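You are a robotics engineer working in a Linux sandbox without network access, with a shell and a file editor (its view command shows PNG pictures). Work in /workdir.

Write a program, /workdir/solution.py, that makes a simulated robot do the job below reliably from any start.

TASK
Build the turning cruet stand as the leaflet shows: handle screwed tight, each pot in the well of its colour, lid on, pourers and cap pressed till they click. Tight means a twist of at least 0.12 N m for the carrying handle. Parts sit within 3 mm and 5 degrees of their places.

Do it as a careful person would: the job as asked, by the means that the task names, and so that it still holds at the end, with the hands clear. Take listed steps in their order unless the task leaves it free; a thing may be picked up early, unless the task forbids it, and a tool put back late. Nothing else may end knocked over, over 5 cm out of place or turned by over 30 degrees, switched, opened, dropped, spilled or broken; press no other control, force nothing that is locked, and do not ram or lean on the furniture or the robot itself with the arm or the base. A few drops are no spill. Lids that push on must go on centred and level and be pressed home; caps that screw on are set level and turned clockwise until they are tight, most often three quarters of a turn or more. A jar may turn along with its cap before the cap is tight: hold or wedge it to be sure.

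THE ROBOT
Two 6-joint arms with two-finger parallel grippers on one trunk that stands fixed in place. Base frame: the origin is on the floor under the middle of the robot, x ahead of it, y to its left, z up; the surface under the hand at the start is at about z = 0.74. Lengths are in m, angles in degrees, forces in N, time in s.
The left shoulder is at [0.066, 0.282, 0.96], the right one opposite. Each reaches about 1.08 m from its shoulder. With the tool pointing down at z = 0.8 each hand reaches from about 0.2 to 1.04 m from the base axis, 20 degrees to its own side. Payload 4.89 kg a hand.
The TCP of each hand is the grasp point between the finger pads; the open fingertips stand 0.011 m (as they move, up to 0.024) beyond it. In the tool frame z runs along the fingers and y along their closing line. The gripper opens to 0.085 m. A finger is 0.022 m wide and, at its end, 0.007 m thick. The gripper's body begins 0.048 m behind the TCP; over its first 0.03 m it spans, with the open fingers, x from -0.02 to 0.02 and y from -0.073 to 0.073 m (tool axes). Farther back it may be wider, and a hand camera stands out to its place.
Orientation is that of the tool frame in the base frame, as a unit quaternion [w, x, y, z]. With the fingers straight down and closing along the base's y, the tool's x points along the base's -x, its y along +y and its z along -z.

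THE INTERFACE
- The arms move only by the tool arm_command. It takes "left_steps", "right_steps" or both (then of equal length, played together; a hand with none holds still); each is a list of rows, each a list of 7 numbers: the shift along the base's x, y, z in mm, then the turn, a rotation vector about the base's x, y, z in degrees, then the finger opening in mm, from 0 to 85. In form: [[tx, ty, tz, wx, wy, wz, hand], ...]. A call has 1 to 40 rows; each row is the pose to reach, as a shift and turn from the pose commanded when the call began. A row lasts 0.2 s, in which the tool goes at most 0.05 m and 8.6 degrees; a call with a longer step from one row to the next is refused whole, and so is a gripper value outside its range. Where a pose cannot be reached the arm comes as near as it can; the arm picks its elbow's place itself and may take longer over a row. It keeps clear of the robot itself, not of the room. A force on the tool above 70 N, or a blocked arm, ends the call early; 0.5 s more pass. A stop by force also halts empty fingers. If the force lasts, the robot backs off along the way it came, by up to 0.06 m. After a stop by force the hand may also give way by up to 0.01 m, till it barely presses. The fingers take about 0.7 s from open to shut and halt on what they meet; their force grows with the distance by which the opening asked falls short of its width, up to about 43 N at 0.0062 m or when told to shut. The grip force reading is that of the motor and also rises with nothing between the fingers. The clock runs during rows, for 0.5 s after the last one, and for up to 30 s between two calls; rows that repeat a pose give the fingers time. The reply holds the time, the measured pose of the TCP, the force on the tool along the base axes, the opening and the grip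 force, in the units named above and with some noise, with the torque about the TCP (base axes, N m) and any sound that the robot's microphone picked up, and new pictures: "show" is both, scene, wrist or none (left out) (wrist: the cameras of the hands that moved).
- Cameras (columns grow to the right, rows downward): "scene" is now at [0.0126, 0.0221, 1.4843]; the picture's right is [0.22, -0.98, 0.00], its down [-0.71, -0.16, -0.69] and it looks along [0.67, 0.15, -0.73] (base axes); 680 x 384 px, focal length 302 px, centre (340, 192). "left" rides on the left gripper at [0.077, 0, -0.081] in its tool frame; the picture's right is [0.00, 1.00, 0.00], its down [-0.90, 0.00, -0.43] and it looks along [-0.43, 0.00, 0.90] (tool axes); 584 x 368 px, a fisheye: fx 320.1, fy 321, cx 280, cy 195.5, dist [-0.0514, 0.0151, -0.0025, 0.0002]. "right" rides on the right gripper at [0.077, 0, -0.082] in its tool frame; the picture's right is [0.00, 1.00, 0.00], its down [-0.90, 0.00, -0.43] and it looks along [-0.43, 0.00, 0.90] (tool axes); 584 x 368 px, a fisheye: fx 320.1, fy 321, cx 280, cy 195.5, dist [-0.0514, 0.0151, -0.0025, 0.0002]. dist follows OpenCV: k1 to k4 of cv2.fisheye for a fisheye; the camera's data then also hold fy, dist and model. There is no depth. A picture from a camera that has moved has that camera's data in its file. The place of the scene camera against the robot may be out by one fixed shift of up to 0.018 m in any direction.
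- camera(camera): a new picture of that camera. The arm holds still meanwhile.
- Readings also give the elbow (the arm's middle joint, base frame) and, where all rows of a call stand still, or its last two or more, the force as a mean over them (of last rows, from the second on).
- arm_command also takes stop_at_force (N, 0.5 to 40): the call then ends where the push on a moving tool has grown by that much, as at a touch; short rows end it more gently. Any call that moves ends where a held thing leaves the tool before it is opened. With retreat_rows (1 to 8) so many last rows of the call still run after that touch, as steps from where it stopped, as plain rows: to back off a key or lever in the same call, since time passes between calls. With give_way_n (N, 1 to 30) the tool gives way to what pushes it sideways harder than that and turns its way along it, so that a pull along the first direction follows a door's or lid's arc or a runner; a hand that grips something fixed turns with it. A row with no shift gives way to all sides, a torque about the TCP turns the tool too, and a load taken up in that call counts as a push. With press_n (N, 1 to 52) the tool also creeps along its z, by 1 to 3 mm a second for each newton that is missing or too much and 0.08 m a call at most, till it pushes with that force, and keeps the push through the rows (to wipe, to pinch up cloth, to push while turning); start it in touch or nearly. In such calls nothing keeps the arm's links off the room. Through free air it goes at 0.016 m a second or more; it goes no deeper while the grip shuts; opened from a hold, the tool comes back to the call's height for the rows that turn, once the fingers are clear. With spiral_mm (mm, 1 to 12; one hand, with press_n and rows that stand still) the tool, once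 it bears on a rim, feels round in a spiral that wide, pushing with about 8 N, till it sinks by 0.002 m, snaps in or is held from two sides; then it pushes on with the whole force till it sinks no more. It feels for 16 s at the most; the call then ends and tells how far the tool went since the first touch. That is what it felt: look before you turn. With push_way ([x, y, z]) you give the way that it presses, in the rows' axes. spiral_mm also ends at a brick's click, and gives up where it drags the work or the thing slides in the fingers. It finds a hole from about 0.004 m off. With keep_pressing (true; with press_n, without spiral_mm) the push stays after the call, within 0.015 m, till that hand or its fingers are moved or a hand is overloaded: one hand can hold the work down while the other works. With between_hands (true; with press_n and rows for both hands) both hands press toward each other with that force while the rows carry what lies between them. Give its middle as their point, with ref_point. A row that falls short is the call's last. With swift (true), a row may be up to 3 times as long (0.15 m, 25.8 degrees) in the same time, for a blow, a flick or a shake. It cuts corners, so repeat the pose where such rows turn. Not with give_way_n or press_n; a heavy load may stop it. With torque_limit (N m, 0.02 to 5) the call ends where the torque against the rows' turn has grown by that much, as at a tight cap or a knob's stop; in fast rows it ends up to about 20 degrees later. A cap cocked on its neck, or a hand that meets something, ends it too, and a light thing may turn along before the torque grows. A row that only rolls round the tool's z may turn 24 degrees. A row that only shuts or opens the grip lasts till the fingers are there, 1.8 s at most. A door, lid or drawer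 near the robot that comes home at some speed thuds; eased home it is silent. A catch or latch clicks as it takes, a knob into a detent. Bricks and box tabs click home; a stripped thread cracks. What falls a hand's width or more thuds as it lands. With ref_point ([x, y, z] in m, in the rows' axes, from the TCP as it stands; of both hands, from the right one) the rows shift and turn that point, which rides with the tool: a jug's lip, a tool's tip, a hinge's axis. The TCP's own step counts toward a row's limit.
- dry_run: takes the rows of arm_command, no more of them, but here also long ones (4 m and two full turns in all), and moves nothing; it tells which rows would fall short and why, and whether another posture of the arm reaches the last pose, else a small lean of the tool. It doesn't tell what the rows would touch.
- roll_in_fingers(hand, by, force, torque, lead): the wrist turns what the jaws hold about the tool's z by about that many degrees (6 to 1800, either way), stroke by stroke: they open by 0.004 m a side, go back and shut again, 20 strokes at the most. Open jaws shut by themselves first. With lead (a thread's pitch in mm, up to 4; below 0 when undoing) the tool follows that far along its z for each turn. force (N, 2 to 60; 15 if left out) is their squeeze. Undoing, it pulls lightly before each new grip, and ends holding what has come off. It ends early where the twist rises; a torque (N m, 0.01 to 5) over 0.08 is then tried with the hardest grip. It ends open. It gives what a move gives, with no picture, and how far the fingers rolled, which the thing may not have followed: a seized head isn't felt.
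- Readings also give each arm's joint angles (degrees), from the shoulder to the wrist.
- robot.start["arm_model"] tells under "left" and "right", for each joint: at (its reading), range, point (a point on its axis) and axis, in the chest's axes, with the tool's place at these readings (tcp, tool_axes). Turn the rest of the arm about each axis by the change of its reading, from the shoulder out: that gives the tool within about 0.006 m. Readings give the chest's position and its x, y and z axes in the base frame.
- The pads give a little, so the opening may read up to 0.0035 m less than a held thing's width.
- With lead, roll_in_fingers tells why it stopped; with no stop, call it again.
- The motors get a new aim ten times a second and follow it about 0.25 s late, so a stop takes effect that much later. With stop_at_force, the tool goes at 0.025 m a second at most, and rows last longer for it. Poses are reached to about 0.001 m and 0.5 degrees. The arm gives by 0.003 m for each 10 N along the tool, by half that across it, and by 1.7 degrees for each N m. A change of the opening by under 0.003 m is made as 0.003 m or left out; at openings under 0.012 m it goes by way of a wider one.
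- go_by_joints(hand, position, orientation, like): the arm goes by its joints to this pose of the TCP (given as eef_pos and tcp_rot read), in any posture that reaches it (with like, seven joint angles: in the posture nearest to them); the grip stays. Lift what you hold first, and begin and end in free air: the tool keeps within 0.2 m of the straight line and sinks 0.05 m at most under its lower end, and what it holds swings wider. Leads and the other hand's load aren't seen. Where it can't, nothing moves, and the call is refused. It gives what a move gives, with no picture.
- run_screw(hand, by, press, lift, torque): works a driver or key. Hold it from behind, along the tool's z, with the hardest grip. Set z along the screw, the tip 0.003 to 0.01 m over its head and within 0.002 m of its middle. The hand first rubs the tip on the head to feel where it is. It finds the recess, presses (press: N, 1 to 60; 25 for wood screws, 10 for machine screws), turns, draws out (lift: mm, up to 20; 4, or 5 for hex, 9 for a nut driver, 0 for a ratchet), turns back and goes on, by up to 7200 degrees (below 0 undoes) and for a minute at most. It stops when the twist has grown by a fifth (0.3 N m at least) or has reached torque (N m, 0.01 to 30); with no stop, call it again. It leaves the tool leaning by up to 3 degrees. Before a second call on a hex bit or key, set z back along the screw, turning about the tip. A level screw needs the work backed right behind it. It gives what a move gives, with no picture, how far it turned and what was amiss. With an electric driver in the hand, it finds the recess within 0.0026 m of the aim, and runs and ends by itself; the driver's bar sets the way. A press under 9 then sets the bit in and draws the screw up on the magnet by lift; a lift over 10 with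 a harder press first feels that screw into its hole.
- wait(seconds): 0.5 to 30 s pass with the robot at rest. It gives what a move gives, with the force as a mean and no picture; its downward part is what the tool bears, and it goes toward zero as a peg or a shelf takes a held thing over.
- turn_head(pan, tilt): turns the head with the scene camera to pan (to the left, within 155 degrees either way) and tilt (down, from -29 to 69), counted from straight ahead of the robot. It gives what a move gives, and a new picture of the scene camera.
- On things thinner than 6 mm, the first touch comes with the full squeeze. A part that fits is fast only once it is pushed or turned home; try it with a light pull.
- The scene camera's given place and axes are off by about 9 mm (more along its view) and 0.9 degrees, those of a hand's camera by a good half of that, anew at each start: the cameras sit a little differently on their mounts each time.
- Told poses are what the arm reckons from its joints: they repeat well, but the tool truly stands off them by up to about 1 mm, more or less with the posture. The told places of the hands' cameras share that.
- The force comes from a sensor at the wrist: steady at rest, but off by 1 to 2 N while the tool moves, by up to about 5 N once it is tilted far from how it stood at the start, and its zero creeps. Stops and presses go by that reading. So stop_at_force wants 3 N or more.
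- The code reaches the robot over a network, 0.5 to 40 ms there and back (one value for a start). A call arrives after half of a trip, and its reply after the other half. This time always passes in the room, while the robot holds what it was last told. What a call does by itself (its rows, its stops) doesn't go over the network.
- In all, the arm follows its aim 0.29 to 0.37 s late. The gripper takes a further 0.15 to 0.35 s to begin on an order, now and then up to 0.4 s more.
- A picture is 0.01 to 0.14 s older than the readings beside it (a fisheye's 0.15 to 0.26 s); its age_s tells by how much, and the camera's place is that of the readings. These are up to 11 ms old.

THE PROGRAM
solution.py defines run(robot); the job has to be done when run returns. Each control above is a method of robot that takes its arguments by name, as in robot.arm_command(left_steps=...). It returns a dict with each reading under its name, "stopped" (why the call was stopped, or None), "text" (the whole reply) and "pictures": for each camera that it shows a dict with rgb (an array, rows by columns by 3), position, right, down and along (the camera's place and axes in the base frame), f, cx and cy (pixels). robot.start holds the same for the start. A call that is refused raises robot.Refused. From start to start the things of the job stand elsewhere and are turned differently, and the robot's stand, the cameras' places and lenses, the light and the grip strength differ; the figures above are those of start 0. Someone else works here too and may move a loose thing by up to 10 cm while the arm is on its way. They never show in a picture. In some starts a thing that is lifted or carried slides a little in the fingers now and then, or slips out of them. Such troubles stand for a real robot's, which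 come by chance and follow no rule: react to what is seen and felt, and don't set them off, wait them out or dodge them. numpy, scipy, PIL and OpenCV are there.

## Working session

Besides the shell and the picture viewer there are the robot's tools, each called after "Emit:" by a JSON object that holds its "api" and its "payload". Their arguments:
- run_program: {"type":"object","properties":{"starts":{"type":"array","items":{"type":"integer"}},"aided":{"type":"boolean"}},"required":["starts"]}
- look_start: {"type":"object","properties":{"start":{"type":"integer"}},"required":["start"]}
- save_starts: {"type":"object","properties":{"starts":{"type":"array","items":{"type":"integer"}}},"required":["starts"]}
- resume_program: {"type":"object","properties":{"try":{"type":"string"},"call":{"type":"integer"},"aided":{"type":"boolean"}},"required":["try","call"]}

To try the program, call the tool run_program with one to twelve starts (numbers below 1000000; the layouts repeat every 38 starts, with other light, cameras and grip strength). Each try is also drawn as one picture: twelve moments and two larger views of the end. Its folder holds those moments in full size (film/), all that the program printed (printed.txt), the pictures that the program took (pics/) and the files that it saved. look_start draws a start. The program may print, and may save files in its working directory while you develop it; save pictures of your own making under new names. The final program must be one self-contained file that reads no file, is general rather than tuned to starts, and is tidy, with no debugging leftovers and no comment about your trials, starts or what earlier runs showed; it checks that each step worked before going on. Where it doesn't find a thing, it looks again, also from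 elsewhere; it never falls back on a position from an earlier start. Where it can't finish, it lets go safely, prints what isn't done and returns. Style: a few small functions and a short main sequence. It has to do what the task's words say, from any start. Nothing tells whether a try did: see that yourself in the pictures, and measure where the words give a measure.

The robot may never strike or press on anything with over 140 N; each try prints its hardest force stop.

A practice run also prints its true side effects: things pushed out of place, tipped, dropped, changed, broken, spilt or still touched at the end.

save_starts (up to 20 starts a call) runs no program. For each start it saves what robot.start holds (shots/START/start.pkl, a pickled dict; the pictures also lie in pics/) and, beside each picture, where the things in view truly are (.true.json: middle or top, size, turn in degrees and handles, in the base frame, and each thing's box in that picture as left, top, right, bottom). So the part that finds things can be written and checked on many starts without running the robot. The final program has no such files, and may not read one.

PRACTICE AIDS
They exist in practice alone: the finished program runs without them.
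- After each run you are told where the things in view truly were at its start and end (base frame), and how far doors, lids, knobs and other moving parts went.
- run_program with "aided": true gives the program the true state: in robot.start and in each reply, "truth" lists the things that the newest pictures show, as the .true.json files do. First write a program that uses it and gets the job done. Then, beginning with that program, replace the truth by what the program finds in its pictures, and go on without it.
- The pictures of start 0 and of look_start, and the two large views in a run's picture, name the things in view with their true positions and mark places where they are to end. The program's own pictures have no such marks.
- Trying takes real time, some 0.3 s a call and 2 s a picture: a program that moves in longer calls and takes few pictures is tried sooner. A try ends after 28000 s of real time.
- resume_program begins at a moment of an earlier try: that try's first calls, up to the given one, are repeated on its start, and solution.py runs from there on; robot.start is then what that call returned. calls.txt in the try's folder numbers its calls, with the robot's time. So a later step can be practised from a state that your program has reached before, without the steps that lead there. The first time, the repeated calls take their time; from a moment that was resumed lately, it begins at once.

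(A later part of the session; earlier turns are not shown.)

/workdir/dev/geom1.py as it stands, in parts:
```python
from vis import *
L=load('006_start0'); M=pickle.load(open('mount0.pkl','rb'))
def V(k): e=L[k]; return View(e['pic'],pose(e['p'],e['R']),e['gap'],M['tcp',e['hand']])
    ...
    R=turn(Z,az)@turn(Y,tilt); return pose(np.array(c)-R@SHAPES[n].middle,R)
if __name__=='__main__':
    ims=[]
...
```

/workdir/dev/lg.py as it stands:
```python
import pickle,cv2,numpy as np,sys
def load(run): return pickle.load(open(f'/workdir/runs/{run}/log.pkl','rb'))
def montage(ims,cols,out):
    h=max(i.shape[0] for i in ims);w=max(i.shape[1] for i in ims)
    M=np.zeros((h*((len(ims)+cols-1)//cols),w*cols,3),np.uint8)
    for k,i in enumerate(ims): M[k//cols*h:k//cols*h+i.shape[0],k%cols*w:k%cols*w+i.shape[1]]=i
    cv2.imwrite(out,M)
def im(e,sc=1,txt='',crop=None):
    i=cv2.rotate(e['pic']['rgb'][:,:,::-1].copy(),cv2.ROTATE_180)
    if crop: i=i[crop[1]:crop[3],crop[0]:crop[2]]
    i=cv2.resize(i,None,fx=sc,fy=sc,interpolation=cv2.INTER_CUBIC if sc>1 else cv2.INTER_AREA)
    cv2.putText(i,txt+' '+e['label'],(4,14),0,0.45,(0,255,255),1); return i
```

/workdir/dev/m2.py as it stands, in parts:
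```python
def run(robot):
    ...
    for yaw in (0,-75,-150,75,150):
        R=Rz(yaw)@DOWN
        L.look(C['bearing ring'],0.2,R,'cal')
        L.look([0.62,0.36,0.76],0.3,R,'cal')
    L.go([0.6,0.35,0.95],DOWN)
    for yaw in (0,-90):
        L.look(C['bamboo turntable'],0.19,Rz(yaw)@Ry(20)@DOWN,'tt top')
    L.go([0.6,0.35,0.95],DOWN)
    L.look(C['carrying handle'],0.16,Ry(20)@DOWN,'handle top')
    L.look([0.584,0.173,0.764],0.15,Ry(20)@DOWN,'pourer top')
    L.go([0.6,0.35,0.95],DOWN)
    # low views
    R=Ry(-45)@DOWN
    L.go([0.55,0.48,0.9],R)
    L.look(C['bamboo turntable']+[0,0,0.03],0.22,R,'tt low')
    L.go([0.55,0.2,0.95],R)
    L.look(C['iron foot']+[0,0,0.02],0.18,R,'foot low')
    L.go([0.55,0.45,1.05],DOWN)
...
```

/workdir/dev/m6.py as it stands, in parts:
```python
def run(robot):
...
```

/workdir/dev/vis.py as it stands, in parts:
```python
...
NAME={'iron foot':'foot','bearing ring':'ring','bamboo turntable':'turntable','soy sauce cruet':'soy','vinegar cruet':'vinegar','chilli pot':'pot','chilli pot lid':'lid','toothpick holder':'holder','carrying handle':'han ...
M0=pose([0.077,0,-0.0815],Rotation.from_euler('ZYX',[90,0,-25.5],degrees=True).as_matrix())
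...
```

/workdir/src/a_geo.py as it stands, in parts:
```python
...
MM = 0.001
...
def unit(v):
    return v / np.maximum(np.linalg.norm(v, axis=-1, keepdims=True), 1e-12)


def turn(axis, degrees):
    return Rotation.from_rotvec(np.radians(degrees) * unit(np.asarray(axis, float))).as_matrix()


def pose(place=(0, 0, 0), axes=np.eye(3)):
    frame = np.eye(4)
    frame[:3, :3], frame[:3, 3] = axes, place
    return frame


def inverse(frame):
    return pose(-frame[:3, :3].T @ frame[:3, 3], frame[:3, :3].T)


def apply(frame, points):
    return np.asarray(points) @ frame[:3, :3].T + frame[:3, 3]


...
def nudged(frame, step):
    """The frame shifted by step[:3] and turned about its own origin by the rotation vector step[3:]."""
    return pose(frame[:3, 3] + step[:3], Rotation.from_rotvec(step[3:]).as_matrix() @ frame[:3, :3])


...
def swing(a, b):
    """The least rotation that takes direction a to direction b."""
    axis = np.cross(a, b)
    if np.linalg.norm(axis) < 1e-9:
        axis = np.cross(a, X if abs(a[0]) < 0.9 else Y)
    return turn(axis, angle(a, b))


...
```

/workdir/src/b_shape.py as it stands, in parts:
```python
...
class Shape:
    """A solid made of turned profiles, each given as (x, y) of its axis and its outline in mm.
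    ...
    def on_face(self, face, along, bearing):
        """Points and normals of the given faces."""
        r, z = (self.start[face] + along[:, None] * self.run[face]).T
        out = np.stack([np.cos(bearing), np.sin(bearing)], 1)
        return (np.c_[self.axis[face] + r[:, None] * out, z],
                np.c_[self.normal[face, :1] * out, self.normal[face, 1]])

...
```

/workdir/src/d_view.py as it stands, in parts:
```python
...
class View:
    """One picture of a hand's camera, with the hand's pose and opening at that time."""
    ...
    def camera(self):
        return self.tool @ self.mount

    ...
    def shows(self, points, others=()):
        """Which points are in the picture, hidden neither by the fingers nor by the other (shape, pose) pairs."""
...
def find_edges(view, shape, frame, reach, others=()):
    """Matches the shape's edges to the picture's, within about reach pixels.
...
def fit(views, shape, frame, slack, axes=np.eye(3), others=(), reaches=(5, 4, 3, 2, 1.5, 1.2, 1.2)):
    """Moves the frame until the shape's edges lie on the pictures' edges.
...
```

View /tmp/a.png

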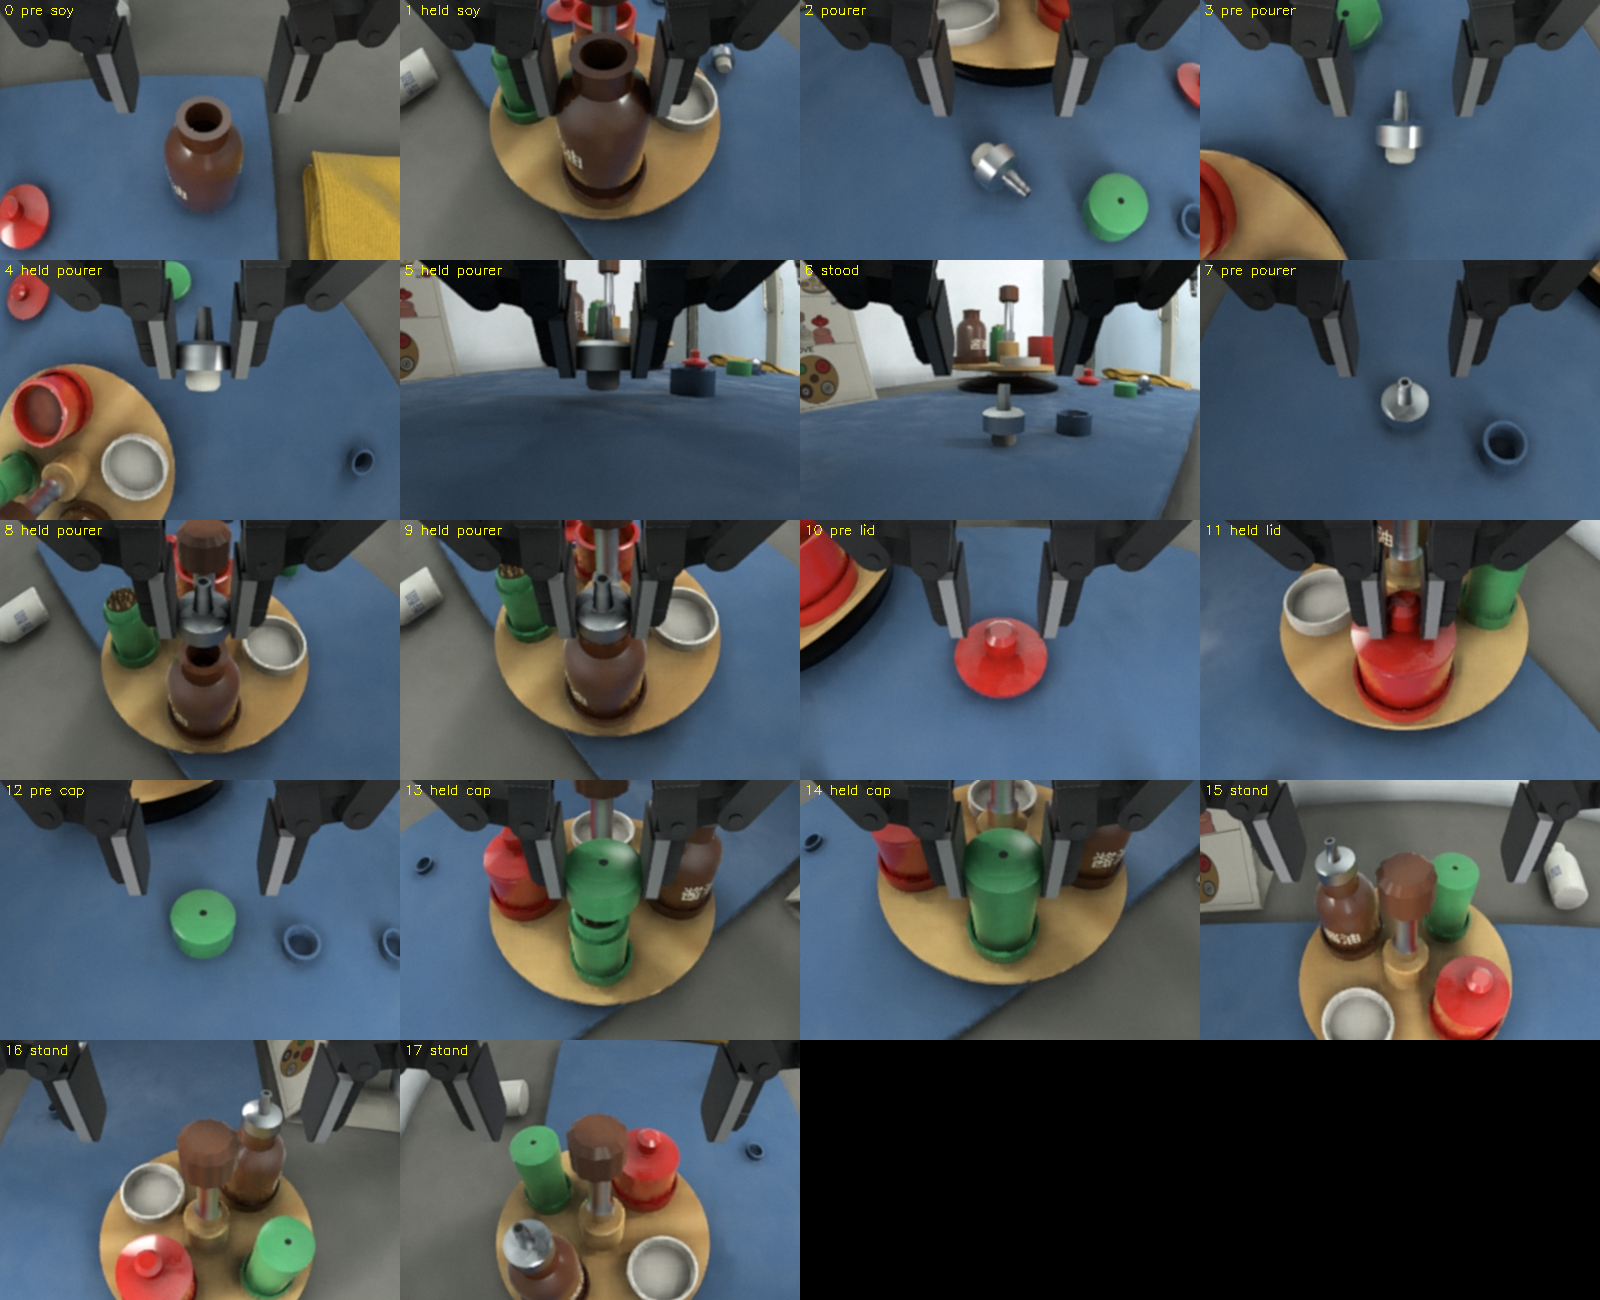

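```bash
cd /workdir
cat > src/c_models.py <<'E'

def cup(colour, outer, inner):
    return [colour, (0, 5), (outer, 5), (outer, 16), (inner, 16), (inner, 7), (0, 7)]


def cruet(colour):
    return Shape(((0, 0), [colour, (0, 0), (20, 0), (22, 2), (22, 50), (20.5, 55.5), (17, 60.5), (11.5, 65), (11.5, 74), (12.5, 76),
                           (12.5, 78), (8.7, 78), 'dark', (8.7, 60), (0, 60)]))


WELLS = {'pot': (39.0, 39.0), 'holder': (-39.0, 39.0), 'soy': (-39.0, -39.0), 'vinegar': (39.0, -39.0)}
SHAPES = {
    'foot': Shape(((0, 0), ['dark', (0, 0), (75, 0), (75, 5), (70, 8), (50, 14), (28, 20), (6, 20), 'steel', (6, 69), (4, 69), (4, 80), (3, 81), (0, 81)])),
    'ring': Shape(((0, 0), ['steel', (7, 0), (26, 0), (26, 10), (7, 10), (7, 0)])),
    'turntable': Shape(((0, 0), ['bamboo', (7, 0), (86, 0), (86, 6), (16, 6), (16, 38), (14.5, 39.5), (7, 39.5), (7, 0)]),
                       (WELLS['pot'], cup('red', 28, 25)), (WELLS['holder'], cup('green', 20, 17)),
                       (WELLS['soy'], cup('brown', 26, 23)), (WELLS['vinegar'], cup('white', 26, 23))),
    'handle': Shape(((0, 0), ['steel', (0, 0), (8, 0), (8, 14), (6, 16), (6, 58), 'brown', (12, 58), (15, 61), (15, 81), (12, 84), (0, 84)])),
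    'holder': Shape(((0, 0), ['green', (0, 0), (15, 0), (16, 1), (16, 50), (14, 50), (14, 59), (12.5, 59), 'picks', (12.5, 57), (0, 57)])),
    'pot': Shape(((0, 0), ['red', (0, 0), (22, 0), (24, 2), (24, 41), (23, 42), (20.5, 42), (20.5, 25), 'brown', (0, 25)])),
    'soy': cruet('brown'),
    'vinegar': cruet('white'),
    'pourer': Shape(((0, 0), ['cork', (0, 0), (6.5, 0), (8, 2), (8, 9), 'steel', (12.5, 9), (12.5, 19), (4, 22), (3, 36), (0, 36)])),
    'lid': Shape(((0, 0), ['red', (0, 0), (17, 0), (19.5, 7), (24, 7), (24, 10), (8, 16), (8, 27), (5, 30), (0, 30)])),
    'cap': Shape(((0, 0), ['green', (0, 16), (15, 16), (15, 0), (17, 0), (17, 17.5), (15.5, 19), (2, 19), 'dark', (0, 19)])),
}

E
cat > dev/shapeopt.py <<'E'
from vis import *
import copy
def dist_face(s,P):
    d=P[:,None,:2]-s.axis; r=np.linalg.norm(d,axis=2); q=np.stack([r,np.broadcast_to(P[:,2:],r.shape)],-1)-s.start
    t=np.clip((q*s.run).sum(-1)/s.length**2,0,1); e=np.linalg.norm(q-t[...,None]*s.run,axis=2); f=e.argmin(1); k=np.arange(len(P))
    return f,t[k,f],np.arctan2(d[k,f,1],d[k,f,0])
def profiles(s):
    out=[];i=0
    while i<len(s.axis):
        j=i
        while j<len(s.axis) and np.allclose(s.axis[j],s.axis[i]): j+=1
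        out.append([s.axis[i]/MM,np.vstack([s.start[i:j],s.start[j-1]+s.run[j-1]])/MM,s.colours[i:j]]); i=j
    return out
def build(pr):
    L=[]
    for ax,v,c in pr:
        o=[c[0],tuple(v[0])]
        for k in range(1,len(v)): o+=[c[k-1],tuple(v[k])]
        L.append((tuple(ax),o))
    return Shape(*L)
def params(pr,s):
    G=[]
    for i,(ax,v,c) in enumerate(pr):
        if np.abs(ax).sum()>0: G+=[(i,'ax',0,1.),(i,'ax',1,1.)]
        for d in (0,1):
            groups=[[0]]
            for k in range(1,len(v)):
                if abs(v[k,d]-v[k-1,d])<1e-6: groups[-1].append(k)
                else: groups.append([k])
            if np.allclose(v[0],v[-1]) and len(groups)>1: groups[0]+=groups.pop()
            for g in groups:
                val=v[g[0],d]
                if abs(val)<1e-6: continue
                G.append((i,g,d,0.1 if abs(val*MM-(s.radius,s.height)[d])<1e-6 else 1.))
    return G
def add(pr,G,x):
    pr=copy.deepcopy(pr)
    for (i,g,d,_),a in zip(G,x):
        if g=='ax': pr[i][0][d]+=a
        else: pr[i][1][g,d]+=a
    return pr
def optimise(s,obs,iters=(2.5,2,1.5,1.2,1.2,1.2)):
    # obs: [view, frame, slack, others]
    pr=profiles(s); G=params(pr,s); n=len(G); x=np.zeros(n); f0=[o[1].copy() for o in obs]; F=[o[1].copy() for o in obs]
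    sig=np.array([g[3] for g in G])
    for it,reach in enumerate(iters):
        s=build(add(pr,G,x)); D=[build(add(pr,G,x+1e-3*e)) for e in np.eye(n)]
        H=np.diag(20/sig**2); g=-H@x; tot=[]
        for k,(v,_,slack,others) in enumerate(obs):
            F[k]=fit([v],s,f0[k],slack,others=others,reaches=(3,2,reach,reach))
            P,J,m,w=find_edges(v,s,F[k],reach,others)
            if len(P)<20: continue
            w=w/(1+(m/(0.4*reach))**2); fa,t,b=dist_face(s,apply(inverse(F[k]),P)); base=s.on_face(fa,t,b)[0]; Jl=J@F[k][:3,:3]
            A=np.stack([((d.on_face(fa,t,b)[0]-base)*Jl).sum(1)/1e-3 for d in D],1); B=np.c_[J,np.cross(P-F[k][:3,3],J)]
            Hb=B.T@(B*w[:,None])+np.diag(5/(np.array(slack)*np.repeat([MM,np.radians(1)],3))**2); C=A.T@(B*w[:,None])
            H+=A.T@(A*w[:,None])-C@np.linalg.solve(Hb,C.T); g+=A.T@(w*m); tot.append(np.c_[m,w])
        x+=np.linalg.solve(H,g); tot=np.concatenate(tot)
        if it in(0,len(iters)-1): print('  rms',round(np.sqrt(np.average(tot[:,0]**2,weights=tot[:,1])),3),len(obs),end='')
    print('  mean dz',np.round(np.mean([(a-b)[2,3] for a,b in zip(F,f0)])*1000,2))
    for ax,v,c in add(pr,G,x): print('   ',np.round(ax,1).tolist(),[tuple(np.round(p,1).tolist()) for p in v])
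    return build(add(pr,G,x)),F
if __name__=='__main__':
    MT={'left':nudged(M0,np.r_[np.array([10.3,-.8,-6.6])*MM,np.radians([-.17,.08,-.42])]),'right':nudged(M0,np.r_[np.array([0,7.2,4.3])*MM,np.radians([-.07,-.28,-.19])])}
    OBS={}
    for run in('006_start0','007_start0','008_start0','010_start0','011_start0'):
        for e in load(run):
            v=View(e['pic'],pose(e['p'],e['R']),e['gap'],MT[e['hand']]); items=[]
            for t in e['truth'] or []:
                n=NAME.get(t['name'])
                if n and t['tilt']<=1: items.append((n,pose(np.array(t['centre'])-SHAPES[n].middle,turn(Z,t['yaw']))))
                elif n in('handle','vinegar','pourer') and run=='006_start0' and e['label'] in('cal','handle top','pourer top'):
                    a={'handle':[-.983,.172,.09],'vinegar':[1,-.03,0],'pourer':[-.68,-.73,0] if t['centre'][1]>0 else [-.14,.99,0]}[n]; R=swing(Z,unit(np.array(a,float)))
                    items.append((n,pose(t['centre']-R@SHAPES[n].middle,R)))
            for n,f in items:
                c=apply(f,SHAPES[n].middle)
                if np.linalg.norm(c-v.camera[:3,3])<0.27 and v.shows(apply(f,SHAPES[n].skin)).mean()>0.5 and not(e['label'].split()[0] in('side','below') and c[2]>.85 and n!='lid'):
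                    sl=[.7,.7,.5,.3,.3,1] if f[2,2]>.9 else [.7,.7,.5,.5,.5,3]
                    OBS.setdefault(n,[]).append((v,f,sl,[(SHAPES[m],g) for m,g in items if g is not f]))
    OBS['soy']+=OBS.pop('vinegar')
    for n in sys.argv[1:] or OBS: print(n,end=''); optimise(SHAPES[n],OBS[n])
E
cd dev; time python3 shapeopt.py
```

```text
Traceback (most recent call last):
  File "/workdir/dev/shapeopt.py", line 79, in <module>
    OBS['soy']+=OBS.pop('vinegar')
                ~~~~~~~^^^^^^^^^^^
KeyError: 'vinegar'

real	0m1.713s
user	0m1.358s
sys	0m0.468s
```

```bash
cd /workdir && ls -la . src dev runs
```

```text
.:
total 68
drwxr-xr-x  8 agent agent  4096 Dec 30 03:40 .
drwxr-xr-x 22 root  root   4096 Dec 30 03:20 ..
drwxr-xr-x  2 agent agent  4096 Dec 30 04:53 dev
drwxr-xr-x  2 agent agent  4096 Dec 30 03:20 pics
drwxr-xr-x 11 agent agent  4096 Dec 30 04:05 runs
drwxr-xr-x 40 agent agent  4096 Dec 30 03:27 shots
-rw-r--r--  1 agent agent 23891 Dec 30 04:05 solution.py
drwxr-xr-x  2 agent agent  4096 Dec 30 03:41 src
drwxr-xr-x  3 agent agent  4096 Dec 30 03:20 start0
-rw-r--r--  1 agent agent   673 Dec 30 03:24 tab.py
-rw-r--r--  1 agent agent  1215 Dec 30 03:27 tab2.py

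dev:
total 84
drwxr-xr-x 2 agent agent 4096 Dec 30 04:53 .
drwxr-xr-x 8 agent agent 4096 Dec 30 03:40 ..
-rw-r--r-- 1 agent agent 2157 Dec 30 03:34 arm0.py
-rw-r--r-- 1 agent agent 2265 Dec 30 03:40 cal1.py
-rw-r--r-- 1 agent agent 3192 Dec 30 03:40 geom1.py
-rw-r--r-- 1 agent agent 4974 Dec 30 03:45 hand1.py
-rw-r--r-- 1 agent agent 1036 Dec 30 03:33 kin.py
-rw-r--r-- 1 agent agent  707 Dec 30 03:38 lg.py
-rw-r--r-- 1 agent agent 1846 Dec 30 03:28 lib0.py
-rw-r--r-- 1 agent agent  824 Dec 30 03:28 m1.py
-rw-r--r-- 1 agent agent 1804 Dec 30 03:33 m2.py
-rw-r--r-- 1 agent agent 2290 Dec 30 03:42 m3.py
-rw-r--r-- 1 agent agent 1668 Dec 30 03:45 m4.py
-rw-r--r-- 1 agent agent  428 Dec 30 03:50 m5.py
-rw-r--r-- 1 agent agent 3612 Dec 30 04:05 m6.py
-rw-r--r-- 1 agent agent  661 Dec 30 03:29 mont.py
-rw-r--r-- 1 agent agent  805 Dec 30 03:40 mount0.pkl
-rw-r--r-- 1 agent agent 4586 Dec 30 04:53 shapeopt.py
-rw-r--r-- 1 agent agent 1209 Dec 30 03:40 vis.py

runs:
total 44
drwxr-xr-x 11 agent agent 4096 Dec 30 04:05 .
drwxr-xr-x  8 agent agent 4096 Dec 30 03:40 ..
drwxr-xr-x  3 agent agent 4096 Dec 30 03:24 002_start1
drwxr-xr-x  4 agent agent 4096 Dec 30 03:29 004_start0
drwxr-xr-x  4 agent agent 4096 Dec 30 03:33 005_start0
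drwxr-xr-x  4 agent agent 4096 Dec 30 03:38 006_start0
drwxr-xr-x  4 agent agent 4096 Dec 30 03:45 007_start0
drwxr-xr-x  4 agent agent 4096 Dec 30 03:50 008_start0
drwxr-xr-x  4 agent agent 4096 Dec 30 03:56 009_start0
drwxr-xr-x  4 agent agent 4096 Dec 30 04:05 010_start0
drwxr-xr-x  4 agent agent 4096 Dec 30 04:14 011_start0

src:
total 32
drwxr-xr-x 2 agent agent 4096 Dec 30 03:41 .
drwxr-xr-x 8 agent agent 4096 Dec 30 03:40 ..
-rw-r--r-- 1 agent agent 1537 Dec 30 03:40 a_geo.py
-rw-r--r-- 1 agent agent 5638 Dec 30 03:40 b_shape.py
-rw-r--r-- 1 agent agent 1886 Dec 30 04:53 c_models.py
-rw-r--r-- 1 agent agent 6280 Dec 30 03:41 d_view.py
```

```bash
cd /workdir && cat src/a_geo.py src/b_shape.py src/c_models.py src/d_view.py
```

```text
import itertools

import cv2
import numpy as np
from scipy.spatial.transform import Rotation

MM = 0.001
X, Y, Z = np.eye(3)
DOWN = np.diag([-1.0, 1.0, -1.0])


# ---------------------------------------------------------------- poses (4 x 4 matrices)

def unit(v):
    return v / np.maximum(np.linalg.norm(v, axis=-1, keepdims=True), 1e-12)


def turn(axis, degrees):
    return Rotation.from_rotvec(np.radians(degrees) * unit(np.asarray(axis, float))).as_matrix()


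def pose(place=(0, 0, 0), axes=np.eye(3)):
    frame = np.eye(4)
    frame[:3, :3], frame[:3, 3] = axes, place
    return frame


def inverse(frame):
    return pose(-frame[:3, :3].T @ frame[:3, 3], frame[:3, :3].T)


def apply(frame, points):
    return np.asarray(points) @ frame[:3, :3].T + frame[:3, 3]


def shifted(frame, by):
    return pose(frame[:3, 3] + by, frame[:3, :3])


def nudged(frame, step):
    """The frame shifted by step[:3] and turned about its own origin by the rotation vector step[3:]."""
    return pose(frame[:3, 3] + step[:3], Rotation.from_rotvec(step[3:]).as_matrix() @ frame[:3, :3])


def angle(a, b):
    return np.degrees(np.arccos(np.clip(np.sum(unit(a) * unit(b), axis=-1), -1, 1)))


def swing(a, b):
    """The least rotation that takes direction a to direction b."""
    axis = np.cross(a, b)
    if np.linalg.norm(axis) < 1e-9:
        axis = np.cross(a, X if abs(a[0]) < 0.9 else Y)
    return turn(axis, angle(a, b))


def heading(degrees):
    return np.array([np.cos(np.radians(degrees)), np.sin(np.radians(degrees)), 0.0])


# ---------------------------------------------------------------- the parts' shapes

class Shape:
    """A solid made of turned profiles, each given as (x, y) of its axis and its outline in mm.

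    An outline runs from the bottom round the outside to the top, as (radius, height) corners;
    a word among them sets the colour of the faces that follow.
    """

    def __init__(self, *profiles):
        faces, self.colours, corners = [], [], []
        for axis, outline in profiles:
            last, first = None, len(faces)
            for item in outline:
                if isinstance(item, str):
                    colour = item
                    continue
                if last is not None:
                    faces.append([*axis, *last, *item])
                    self.colours.append(colour)
                last = item
            corners += [(i, i + 1) for i in range(first, len(faces) - 1)]
        faces = np.array(faces, float) * MM
        self.axis, self.start, self.run = faces[:, :2], faces[:, 2:4], faces[:, 4:] - faces[:, 2:4]
        self.length = np.linalg.norm(self.run, axis=1)
        self.normal = unit(self.run[:, ::-1] * [1, -1])
        self.radius, self.height = faces[:, [2, 4]].max(), faces[:, [3, 5]].max()
        self.middle = np.array([0, 0, self.height / 2])
        self.bound = np.hypot(self.radius, self.height / 2)
        self.rims = self.sample_rims(corners)
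        self.skin, self.skin_normal, self.skin_face = self.sample_skin()

    def on_face(self, face, along, bearing):
        """Points and normals of the given faces."""
        r, z = (self.start[face] + along[:, None] * self.run[face]).T
        out = np.stack([np.cos(bearing), np.sin(bearing)], 1)
        return (np.c_[self.axis[face] + r[:, None] * out, z],
                np.c_[self.normal[face, :1] * out, self.normal[face, 1]])

    def sample_rims(self, corners):
        rows = []
        for a, b in corners:
            count = int(np.clip(self.start[b, 0] * 2 * np.pi / (2 * MM), 16, 72))
            bend = self.run[a, 0] * self.run[b, 1] - self.run[a, 1] * self.run[b, 0]
            sharp = self.normal[a] @ self.normal[b] < 0.6 or self.colours[a] != self.colours[b]
            rows += [(a, b, 2 * np.pi * k / count, bend > 0, sharp) for k in range(count)]
        a, b, bearing, convex, sharp = (np.array(column) for column in zip(*rows))
        points, before = self.on_face(a, np.ones(len(a)), bearing)
        after = self.on_face(b, np.zeros(len(b)), bearing)[1]
        tangent = np.c_[-np.sin(bearing), np.cos(bearing), 0 * bearing]
        return points, tangent, before, after, convex, sharp, a, b

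    def sample_skin(self):
        area = 2 * np.pi * (self.start[:, 0] + self.run[:, 0] / 2) * self.length
        spacing = max(2.5 * MM, np.sqrt(area.sum() / 700))
        counts = np.ceil(area / spacing ** 2).astype(int) + 3
        face = np.repeat(np.arange(len(area)), counts)
        along = np.concatenate([(np.arange(n) + 0.5) / n for n in counts])
        return (*self.on_face(face, along, 2.39996 * np.arange(len(face))), face)

    def hit(self, eye, rays):
        """For each ray from the eye: at what multiple of its length it meets the solid, and on which face."""
        slope = rays[:, :2] / np.where(np.abs(rays[:, 2:]) < 1e-7, 1e-7, rays[:, 2:])
        rise = self.start[:, 1] - eye[2]
        ax, ay = (eye[i] - self.axis[:, i] + slope[:, i, None] * rise for i in (0, 1))
        bx, by = (slope[:, i, None] * self.run[:, 1] for i in (0, 1))
        a = bx * bx + by * by - self.run[:, 0] ** 2
        b = ax * bx + ay * by - self.start[:, 0] * self.run[:, 0]
        c = ax * ax + ay * ay - self.start[:, 0] ** 2
        best = np.full(a.shape, np.inf)
        with np.errstate(all='ignore'):
            root = np.sqrt(b * b - a * c)
            for along in ((-b - root) / a, (-b + root) / a):
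                far = (rise + along * self.run[:, 1]) / rays[:, 2:]
                best = np.where((along >= 0) & (along <= 1) & (far > 0) & (far < best), far, best)
        return best.min(1), best.argmin(1)

    def contour(self, eye):
        """The edges that the eye sees: points, tangents, outward normals, faces, and which are outlines."""
        points, tangent, before, after, convex, sharp, a, b = self.rims
        sees_a, sees_b = (np.sum(n * (eye - points), 1) > 0 for n in (before, after))
        outline = convex & (sees_a != sees_b)
        use = outline | (sharp & sees_a & sees_b)
        rims = (points[use], tangent[use], unit(before + after)[use], np.where(sees_a, a, b)[use], outline[use])

        offset = eye[:2] - self.axis
        with np.errstate(all='ignore'):
            lean = self.normal[:, 1] * (eye[2] - self.start[:, 1]) / self.normal[:, 0]
            spread = np.arccos((self.start[:, 0] - lean) / np.linalg.norm(offset, axis=1))
        counts = np.where(np.isfinite(spread) & (self.normal[:, 0] > 0), np.ceil(self.length / (2 * MM)), 0).astype(int)
        face = np.tile(np.repeat(np.arange(len(counts)), counts), 2)
        along = np.tile(np.concatenate([(np.arange(n) + 0.5) / max(n, 1) for n in counts]), 2)
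        bearing = np.arctan2(offset[face, 1], offset[face, 0]) + np.repeat([1, -1], len(face) // 2) * spread[face]
        points, normal = self.on_face(face, along, bearing)
        tangent = unit(self.on_face(face, along + 1, bearing)[0] - points)
        sides = (points, tangent, normal, face, np.ones(len(face), bool))

        edges = [np.concatenate(pair) for pair in zip(rims, sides)]
        seen = self.hit(eye, edges[0] + 0.3 * MM * edges[2] - eye)[0] > 1
        return [column[seen] for column in edges]


def cup(colour, outer, inner):
    return [colour, (0, 5), (outer, 5), (outer, 16), (inner, 16), (inner, 7), (0, 7)]


def cruet(colour):
    return Shape(((0, 0), [colour, (0, 0), (20, 0), (22, 2), (22, 50), (20.5, 55.5), (17, 60.5), (11.5, 65), (11.5, 74), (12.5, 76),
                           (12.5, 78), (8.7, 78), 'dark', (8.7, 60), (0, 60)]))


WELLS = {'pot': (39.0, 39.0), 'holder': (-39.0, 39.0), 'soy': (-39.0, -39.0), 'vinegar': (39.0, -39.0)}
SHAPES = {
    'foot': Shape(((0, 0), ['dark', (0, 0), (75, 0), (75, 5), (70, 8), (50, 14), (28, 20), (6, 20), 'steel', (6, 69), (4, 69), (4, 80), (3, 81), (0, 81)])),
    'ring': Shape(((0, 0), ['steel', (7, 0), (26, 0), (26, 10), (7, 10), (7, 0)])),
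    'turntable': Shape(((0, 0), ['bamboo', (7, 0), (86, 0), (86, 6), (16, 6), (16, 38), (14.5, 39.5), (7, 39.5), (7, 0)]),
                       (WELLS['pot'], cup('red', 28, 25)), (WELLS['holder'], cup('green', 20, 17)),
                       (WELLS['soy'], cup('brown', 26, 23)), (WELLS['vinegar'], cup('white', 26, 23))),
    'handle': Shape(((0, 0), ['steel', (0, 0), (8, 0), (8, 14), (6, 16), (6, 58), 'brown', (12, 58), (15, 61), (15, 81), (12, 84), (0, 84)])),
    'holder': Shape(((0, 0), ['green', (0, 0), (15, 0), (16, 1), (16, 50), (14, 50), (14, 59), (12.5, 59), 'picks', (12.5, 57), (0, 57)])),
    'pot': Shape(((0, 0), ['red', (0, 0), (22, 0), (24, 2), (24, 41), (23, 42), (20.5, 42), (20.5, 25), 'brown', (0, 25)])),
    'soy': cruet('brown'),
    'vinegar': cruet('white'),
    'pourer': Shape(((0, 0), ['cork', (0, 0), (6.5, 0), (8, 2), (8, 9), 'steel', (12.5, 9), (12.5, 19), (4, 22), (3, 36), (0, 36)])),
    'lid': Shape(((0, 0), ['red', (0, 0), (17, 0), (19.5, 7), (24, 7), (24, 10), (8, 16), (8, 27), (5, 30), (0, 30)])),
    'cap': Shape(((0, 0), ['green', (0, 16), (15, 16), (15, 0), (17, 0), (17, 17.5), (15.5, 19), (2, 19), 'dark', (0, 19)])),
}


# ---------------------------------------------------------------- pictures and the fit of shapes to them

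GAMMA = 2.2


def fingertip(gap):
    """How far the fingertips stand beyond the TCP at this opening."""
    return np.sqrt(0.0572 ** 2 - (gap / 2 - 0.0055) ** 2) - 0.033


def finger_boxes(gap):
    """Boxes in the tool frame round the fingers and their links, as (low corner, high corner)."""
    tip, half = fingertip(gap), gap / 2
    boxes = [([-0.0125, half - 0.001, -0.03], [0.0125, half + 0.009, tip + 0.001]),
             ([-0.009, half, -0.03], [0.009, half + 0.017, tip - 0.002]),
             ([-0.02, half - 0.004, -0.08], [0.02, 0.075, tip - 0.036])]
    return np.array(boxes + [([a[0], -b[1], a[2]], [b[0], -a[1], b[2]]) for a, b in boxes])


class View:
    """One picture of a hand's camera, with the hand's pose and opening at that time."""

    def __init__(self, picture, tool, gap, mount):
        self.tool, self.gap, self.mount = tool, gap, mount
        self.focal, self.centre = np.array([picture['f'], picture['fy']]), np.array([picture['cx'], picture['cy']])
        self.bend = np.array(picture['dist'])
        self.rgb = np.asarray(picture['rgb'])
        self.size = np.array(self.rgb.shape[1::-1])
        self.light = (self.rgb.astype(np.float32) / 255) ** GAMMA

    @property
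    def camera(self):
        return self.tool @ self.mount

    def pixels(self, points):
        local = apply(inverse(self.camera), points)
        off = np.maximum(np.hypot(local[..., 0], local[..., 1]), 1e-9)
        theta = np.arctan2(off, local[..., 2])
        bent = theta * np.polyval([*self.bend[::-1], 1], theta ** 2)
        return self.centre + self.focal * local[..., :2] * (bent / off)[..., None]

    def rays(self, pixels):
        flat = (np.asarray(pixels, float) - self.centre) / self.focal
        theta = bent = np.maximum(np.linalg.norm(flat, axis=-1), 1e-9)
        for _ in range(6):
            theta = bent / np.polyval([*self.bend[::-1], 1], theta ** 2)
        local = np.concatenate([flat * (np.sin(theta) / bent)[..., None], np.cos(theta)[..., None]], -1)
        return local @ self.camera[:3, :3].T

    def shows(self, points, others=()):
        """Which points are in the picture, hidden neither by the fingers nor by the other (shape, pose) pairs."""
        pixels, eye = self.pixels(points), self.camera[:3, 3]
        seen = np.all((pixels > 6) & (pixels < self.size - 7), -1)
        seen &= np.linalg.norm(pixels - self.centre, axis=-1) < 310
        rays = apply(inverse(self.tool), points) - self.mount[:3, 3] + 1e-12
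        for box in finger_boxes(self.gap):
            near, far = np.sort((box - self.mount[:3, 3])[:, None] / rays, axis=0)
            seen &= near.max(-1) > np.minimum(far.min(-1), 1)
        for shape, frame in others:
            to_middle = apply(frame, shape.middle) - eye
            close = seen & (np.linalg.norm(np.cross(unit(points - eye), to_middle), axis=-1) < shape.bound)
            if close.any():
                seen[close] = shape.hit(apply(inverse(frame), eye), (points[close] - eye) @ frame[:3, :3])[0] > 0.99
        return seen


def sample(image, pixels):
    grid = np.asarray(pixels, np.float32).reshape(len(pixels), -1, 2)
    values = cv2.remap(image, grid, None, cv2.INTER_LINEAR, borderMode=cv2.BORDER_REPLICATE)
    return values.reshape(*pixels.shape[:-1], -1)


def contrast(change):
    grey = change.mean(-1, keepdims=True)
    return 60 * np.sqrt(0.5 * grey[..., 0] ** 2 + np.sum((change - grey) ** 2, -1))


def find_edges(view, shape, frame, reach, others=()):
    """Matches the shape's edges to the picture's, within about reach pixels.

    Returns the edge points, how their pixels move across the edge as they shift, the pixel misses and weights.
    """
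    points, tangent, normal, face, outline = shape.contour(apply(inverse(frame), view.camera[:3, 3]))
    points, tangent = apply(frame, points), tangent @ frame[:3, :3].T
    seen = view.shows(points, others)
    points, tangent, outline = points[seen], tangent[seen], outline[seen]
    if not len(points):
        return points, points, np.zeros(0), np.zeros(0)
    pixels = view.pixels(points)
    rates = (view.pixels(points[:, None] + 1e-5 * np.eye(3)) - pixels[:, None]) / 1e-5
    along = unit(np.einsum('ni,nij->nj', tangent, rates))
    across = along[:, ::-1] * [1, -1]
    steps = np.arange(-np.ceil(2 * reach) - 2, np.ceil(2 * reach) + 2.1, 0.5)
    line = pixels[:, None] + steps[:, None] * across[:, None]
    light = sum(sample(view.light, line + k * along[:, None]) for k in (-1.2, 0, 1.2)) / 3
    level = cv2.blur(light, (11, 1)) ** 0.6 + 0.02
    rise = light[:, 3:] - light[:, :-3]
    left, mid, right = (contrast(rise[:, k:rise.shape[1] - 2 + k] / level[:, 2:-3]) for k in range(3))
    offsets = steps[1:-4] + 0.75
    merit = np.where((mid >= left) & (mid > right), np.sqrt(mid) * np.exp(-0.5 * (offsets / reach) ** 2), 0)
    pick = np.arange(len(points)), merit.argmax(1)
    miss = offsets[pick[1]] + 0.25 * (right - left)[pick] / np.maximum((2 * mid - left - right)[pick], 1e-6)
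    weight = np.clip((mid[pick] - 1.5) / 6, 0, 1) * (merit[pick] > 0) * np.where(outline, 1, 0.5)
    return points, np.einsum('nij,nj->ni', rates, across), np.where(weight > 0, miss, 0), weight


def fit(views, shape, frame, slack, axes=np.eye(3), others=(), reaches=(5, 4, 3, 2, 1.5, 1.2, 1.2)):
    """Moves the frame until the shape's edges lie on the pictures' edges.

    slack tells how far it may be expected to move along and about the axes, in mm and degrees.
    """
    both = np.kron(np.eye(2), axes)
    prior = both @ np.diag(5 / (np.array(slack) * np.repeat([MM, np.radians(1)], 3)) ** 2) @ both.T
    moved = np.zeros(6)
    for reach in reaches:
        normal, pull = prior.copy(), -prior @ moved
        for view in views:
            points, rates, miss, weight = find_edges(view, shape, frame, reach, others)
            weight = weight / (1 + (miss / (0.4 * reach)) ** 2)
            rows = np.c_[rates, np.cross(points - frame[:3, 3], rates)]
            normal += rows.T @ (rows * weight[:, None])
            pull += rows.T @ (weight * miss)
        step = np.linalg.solve(normal, pull)
        frame, moved = nudged(frame, step), moved + step
    return frame
```

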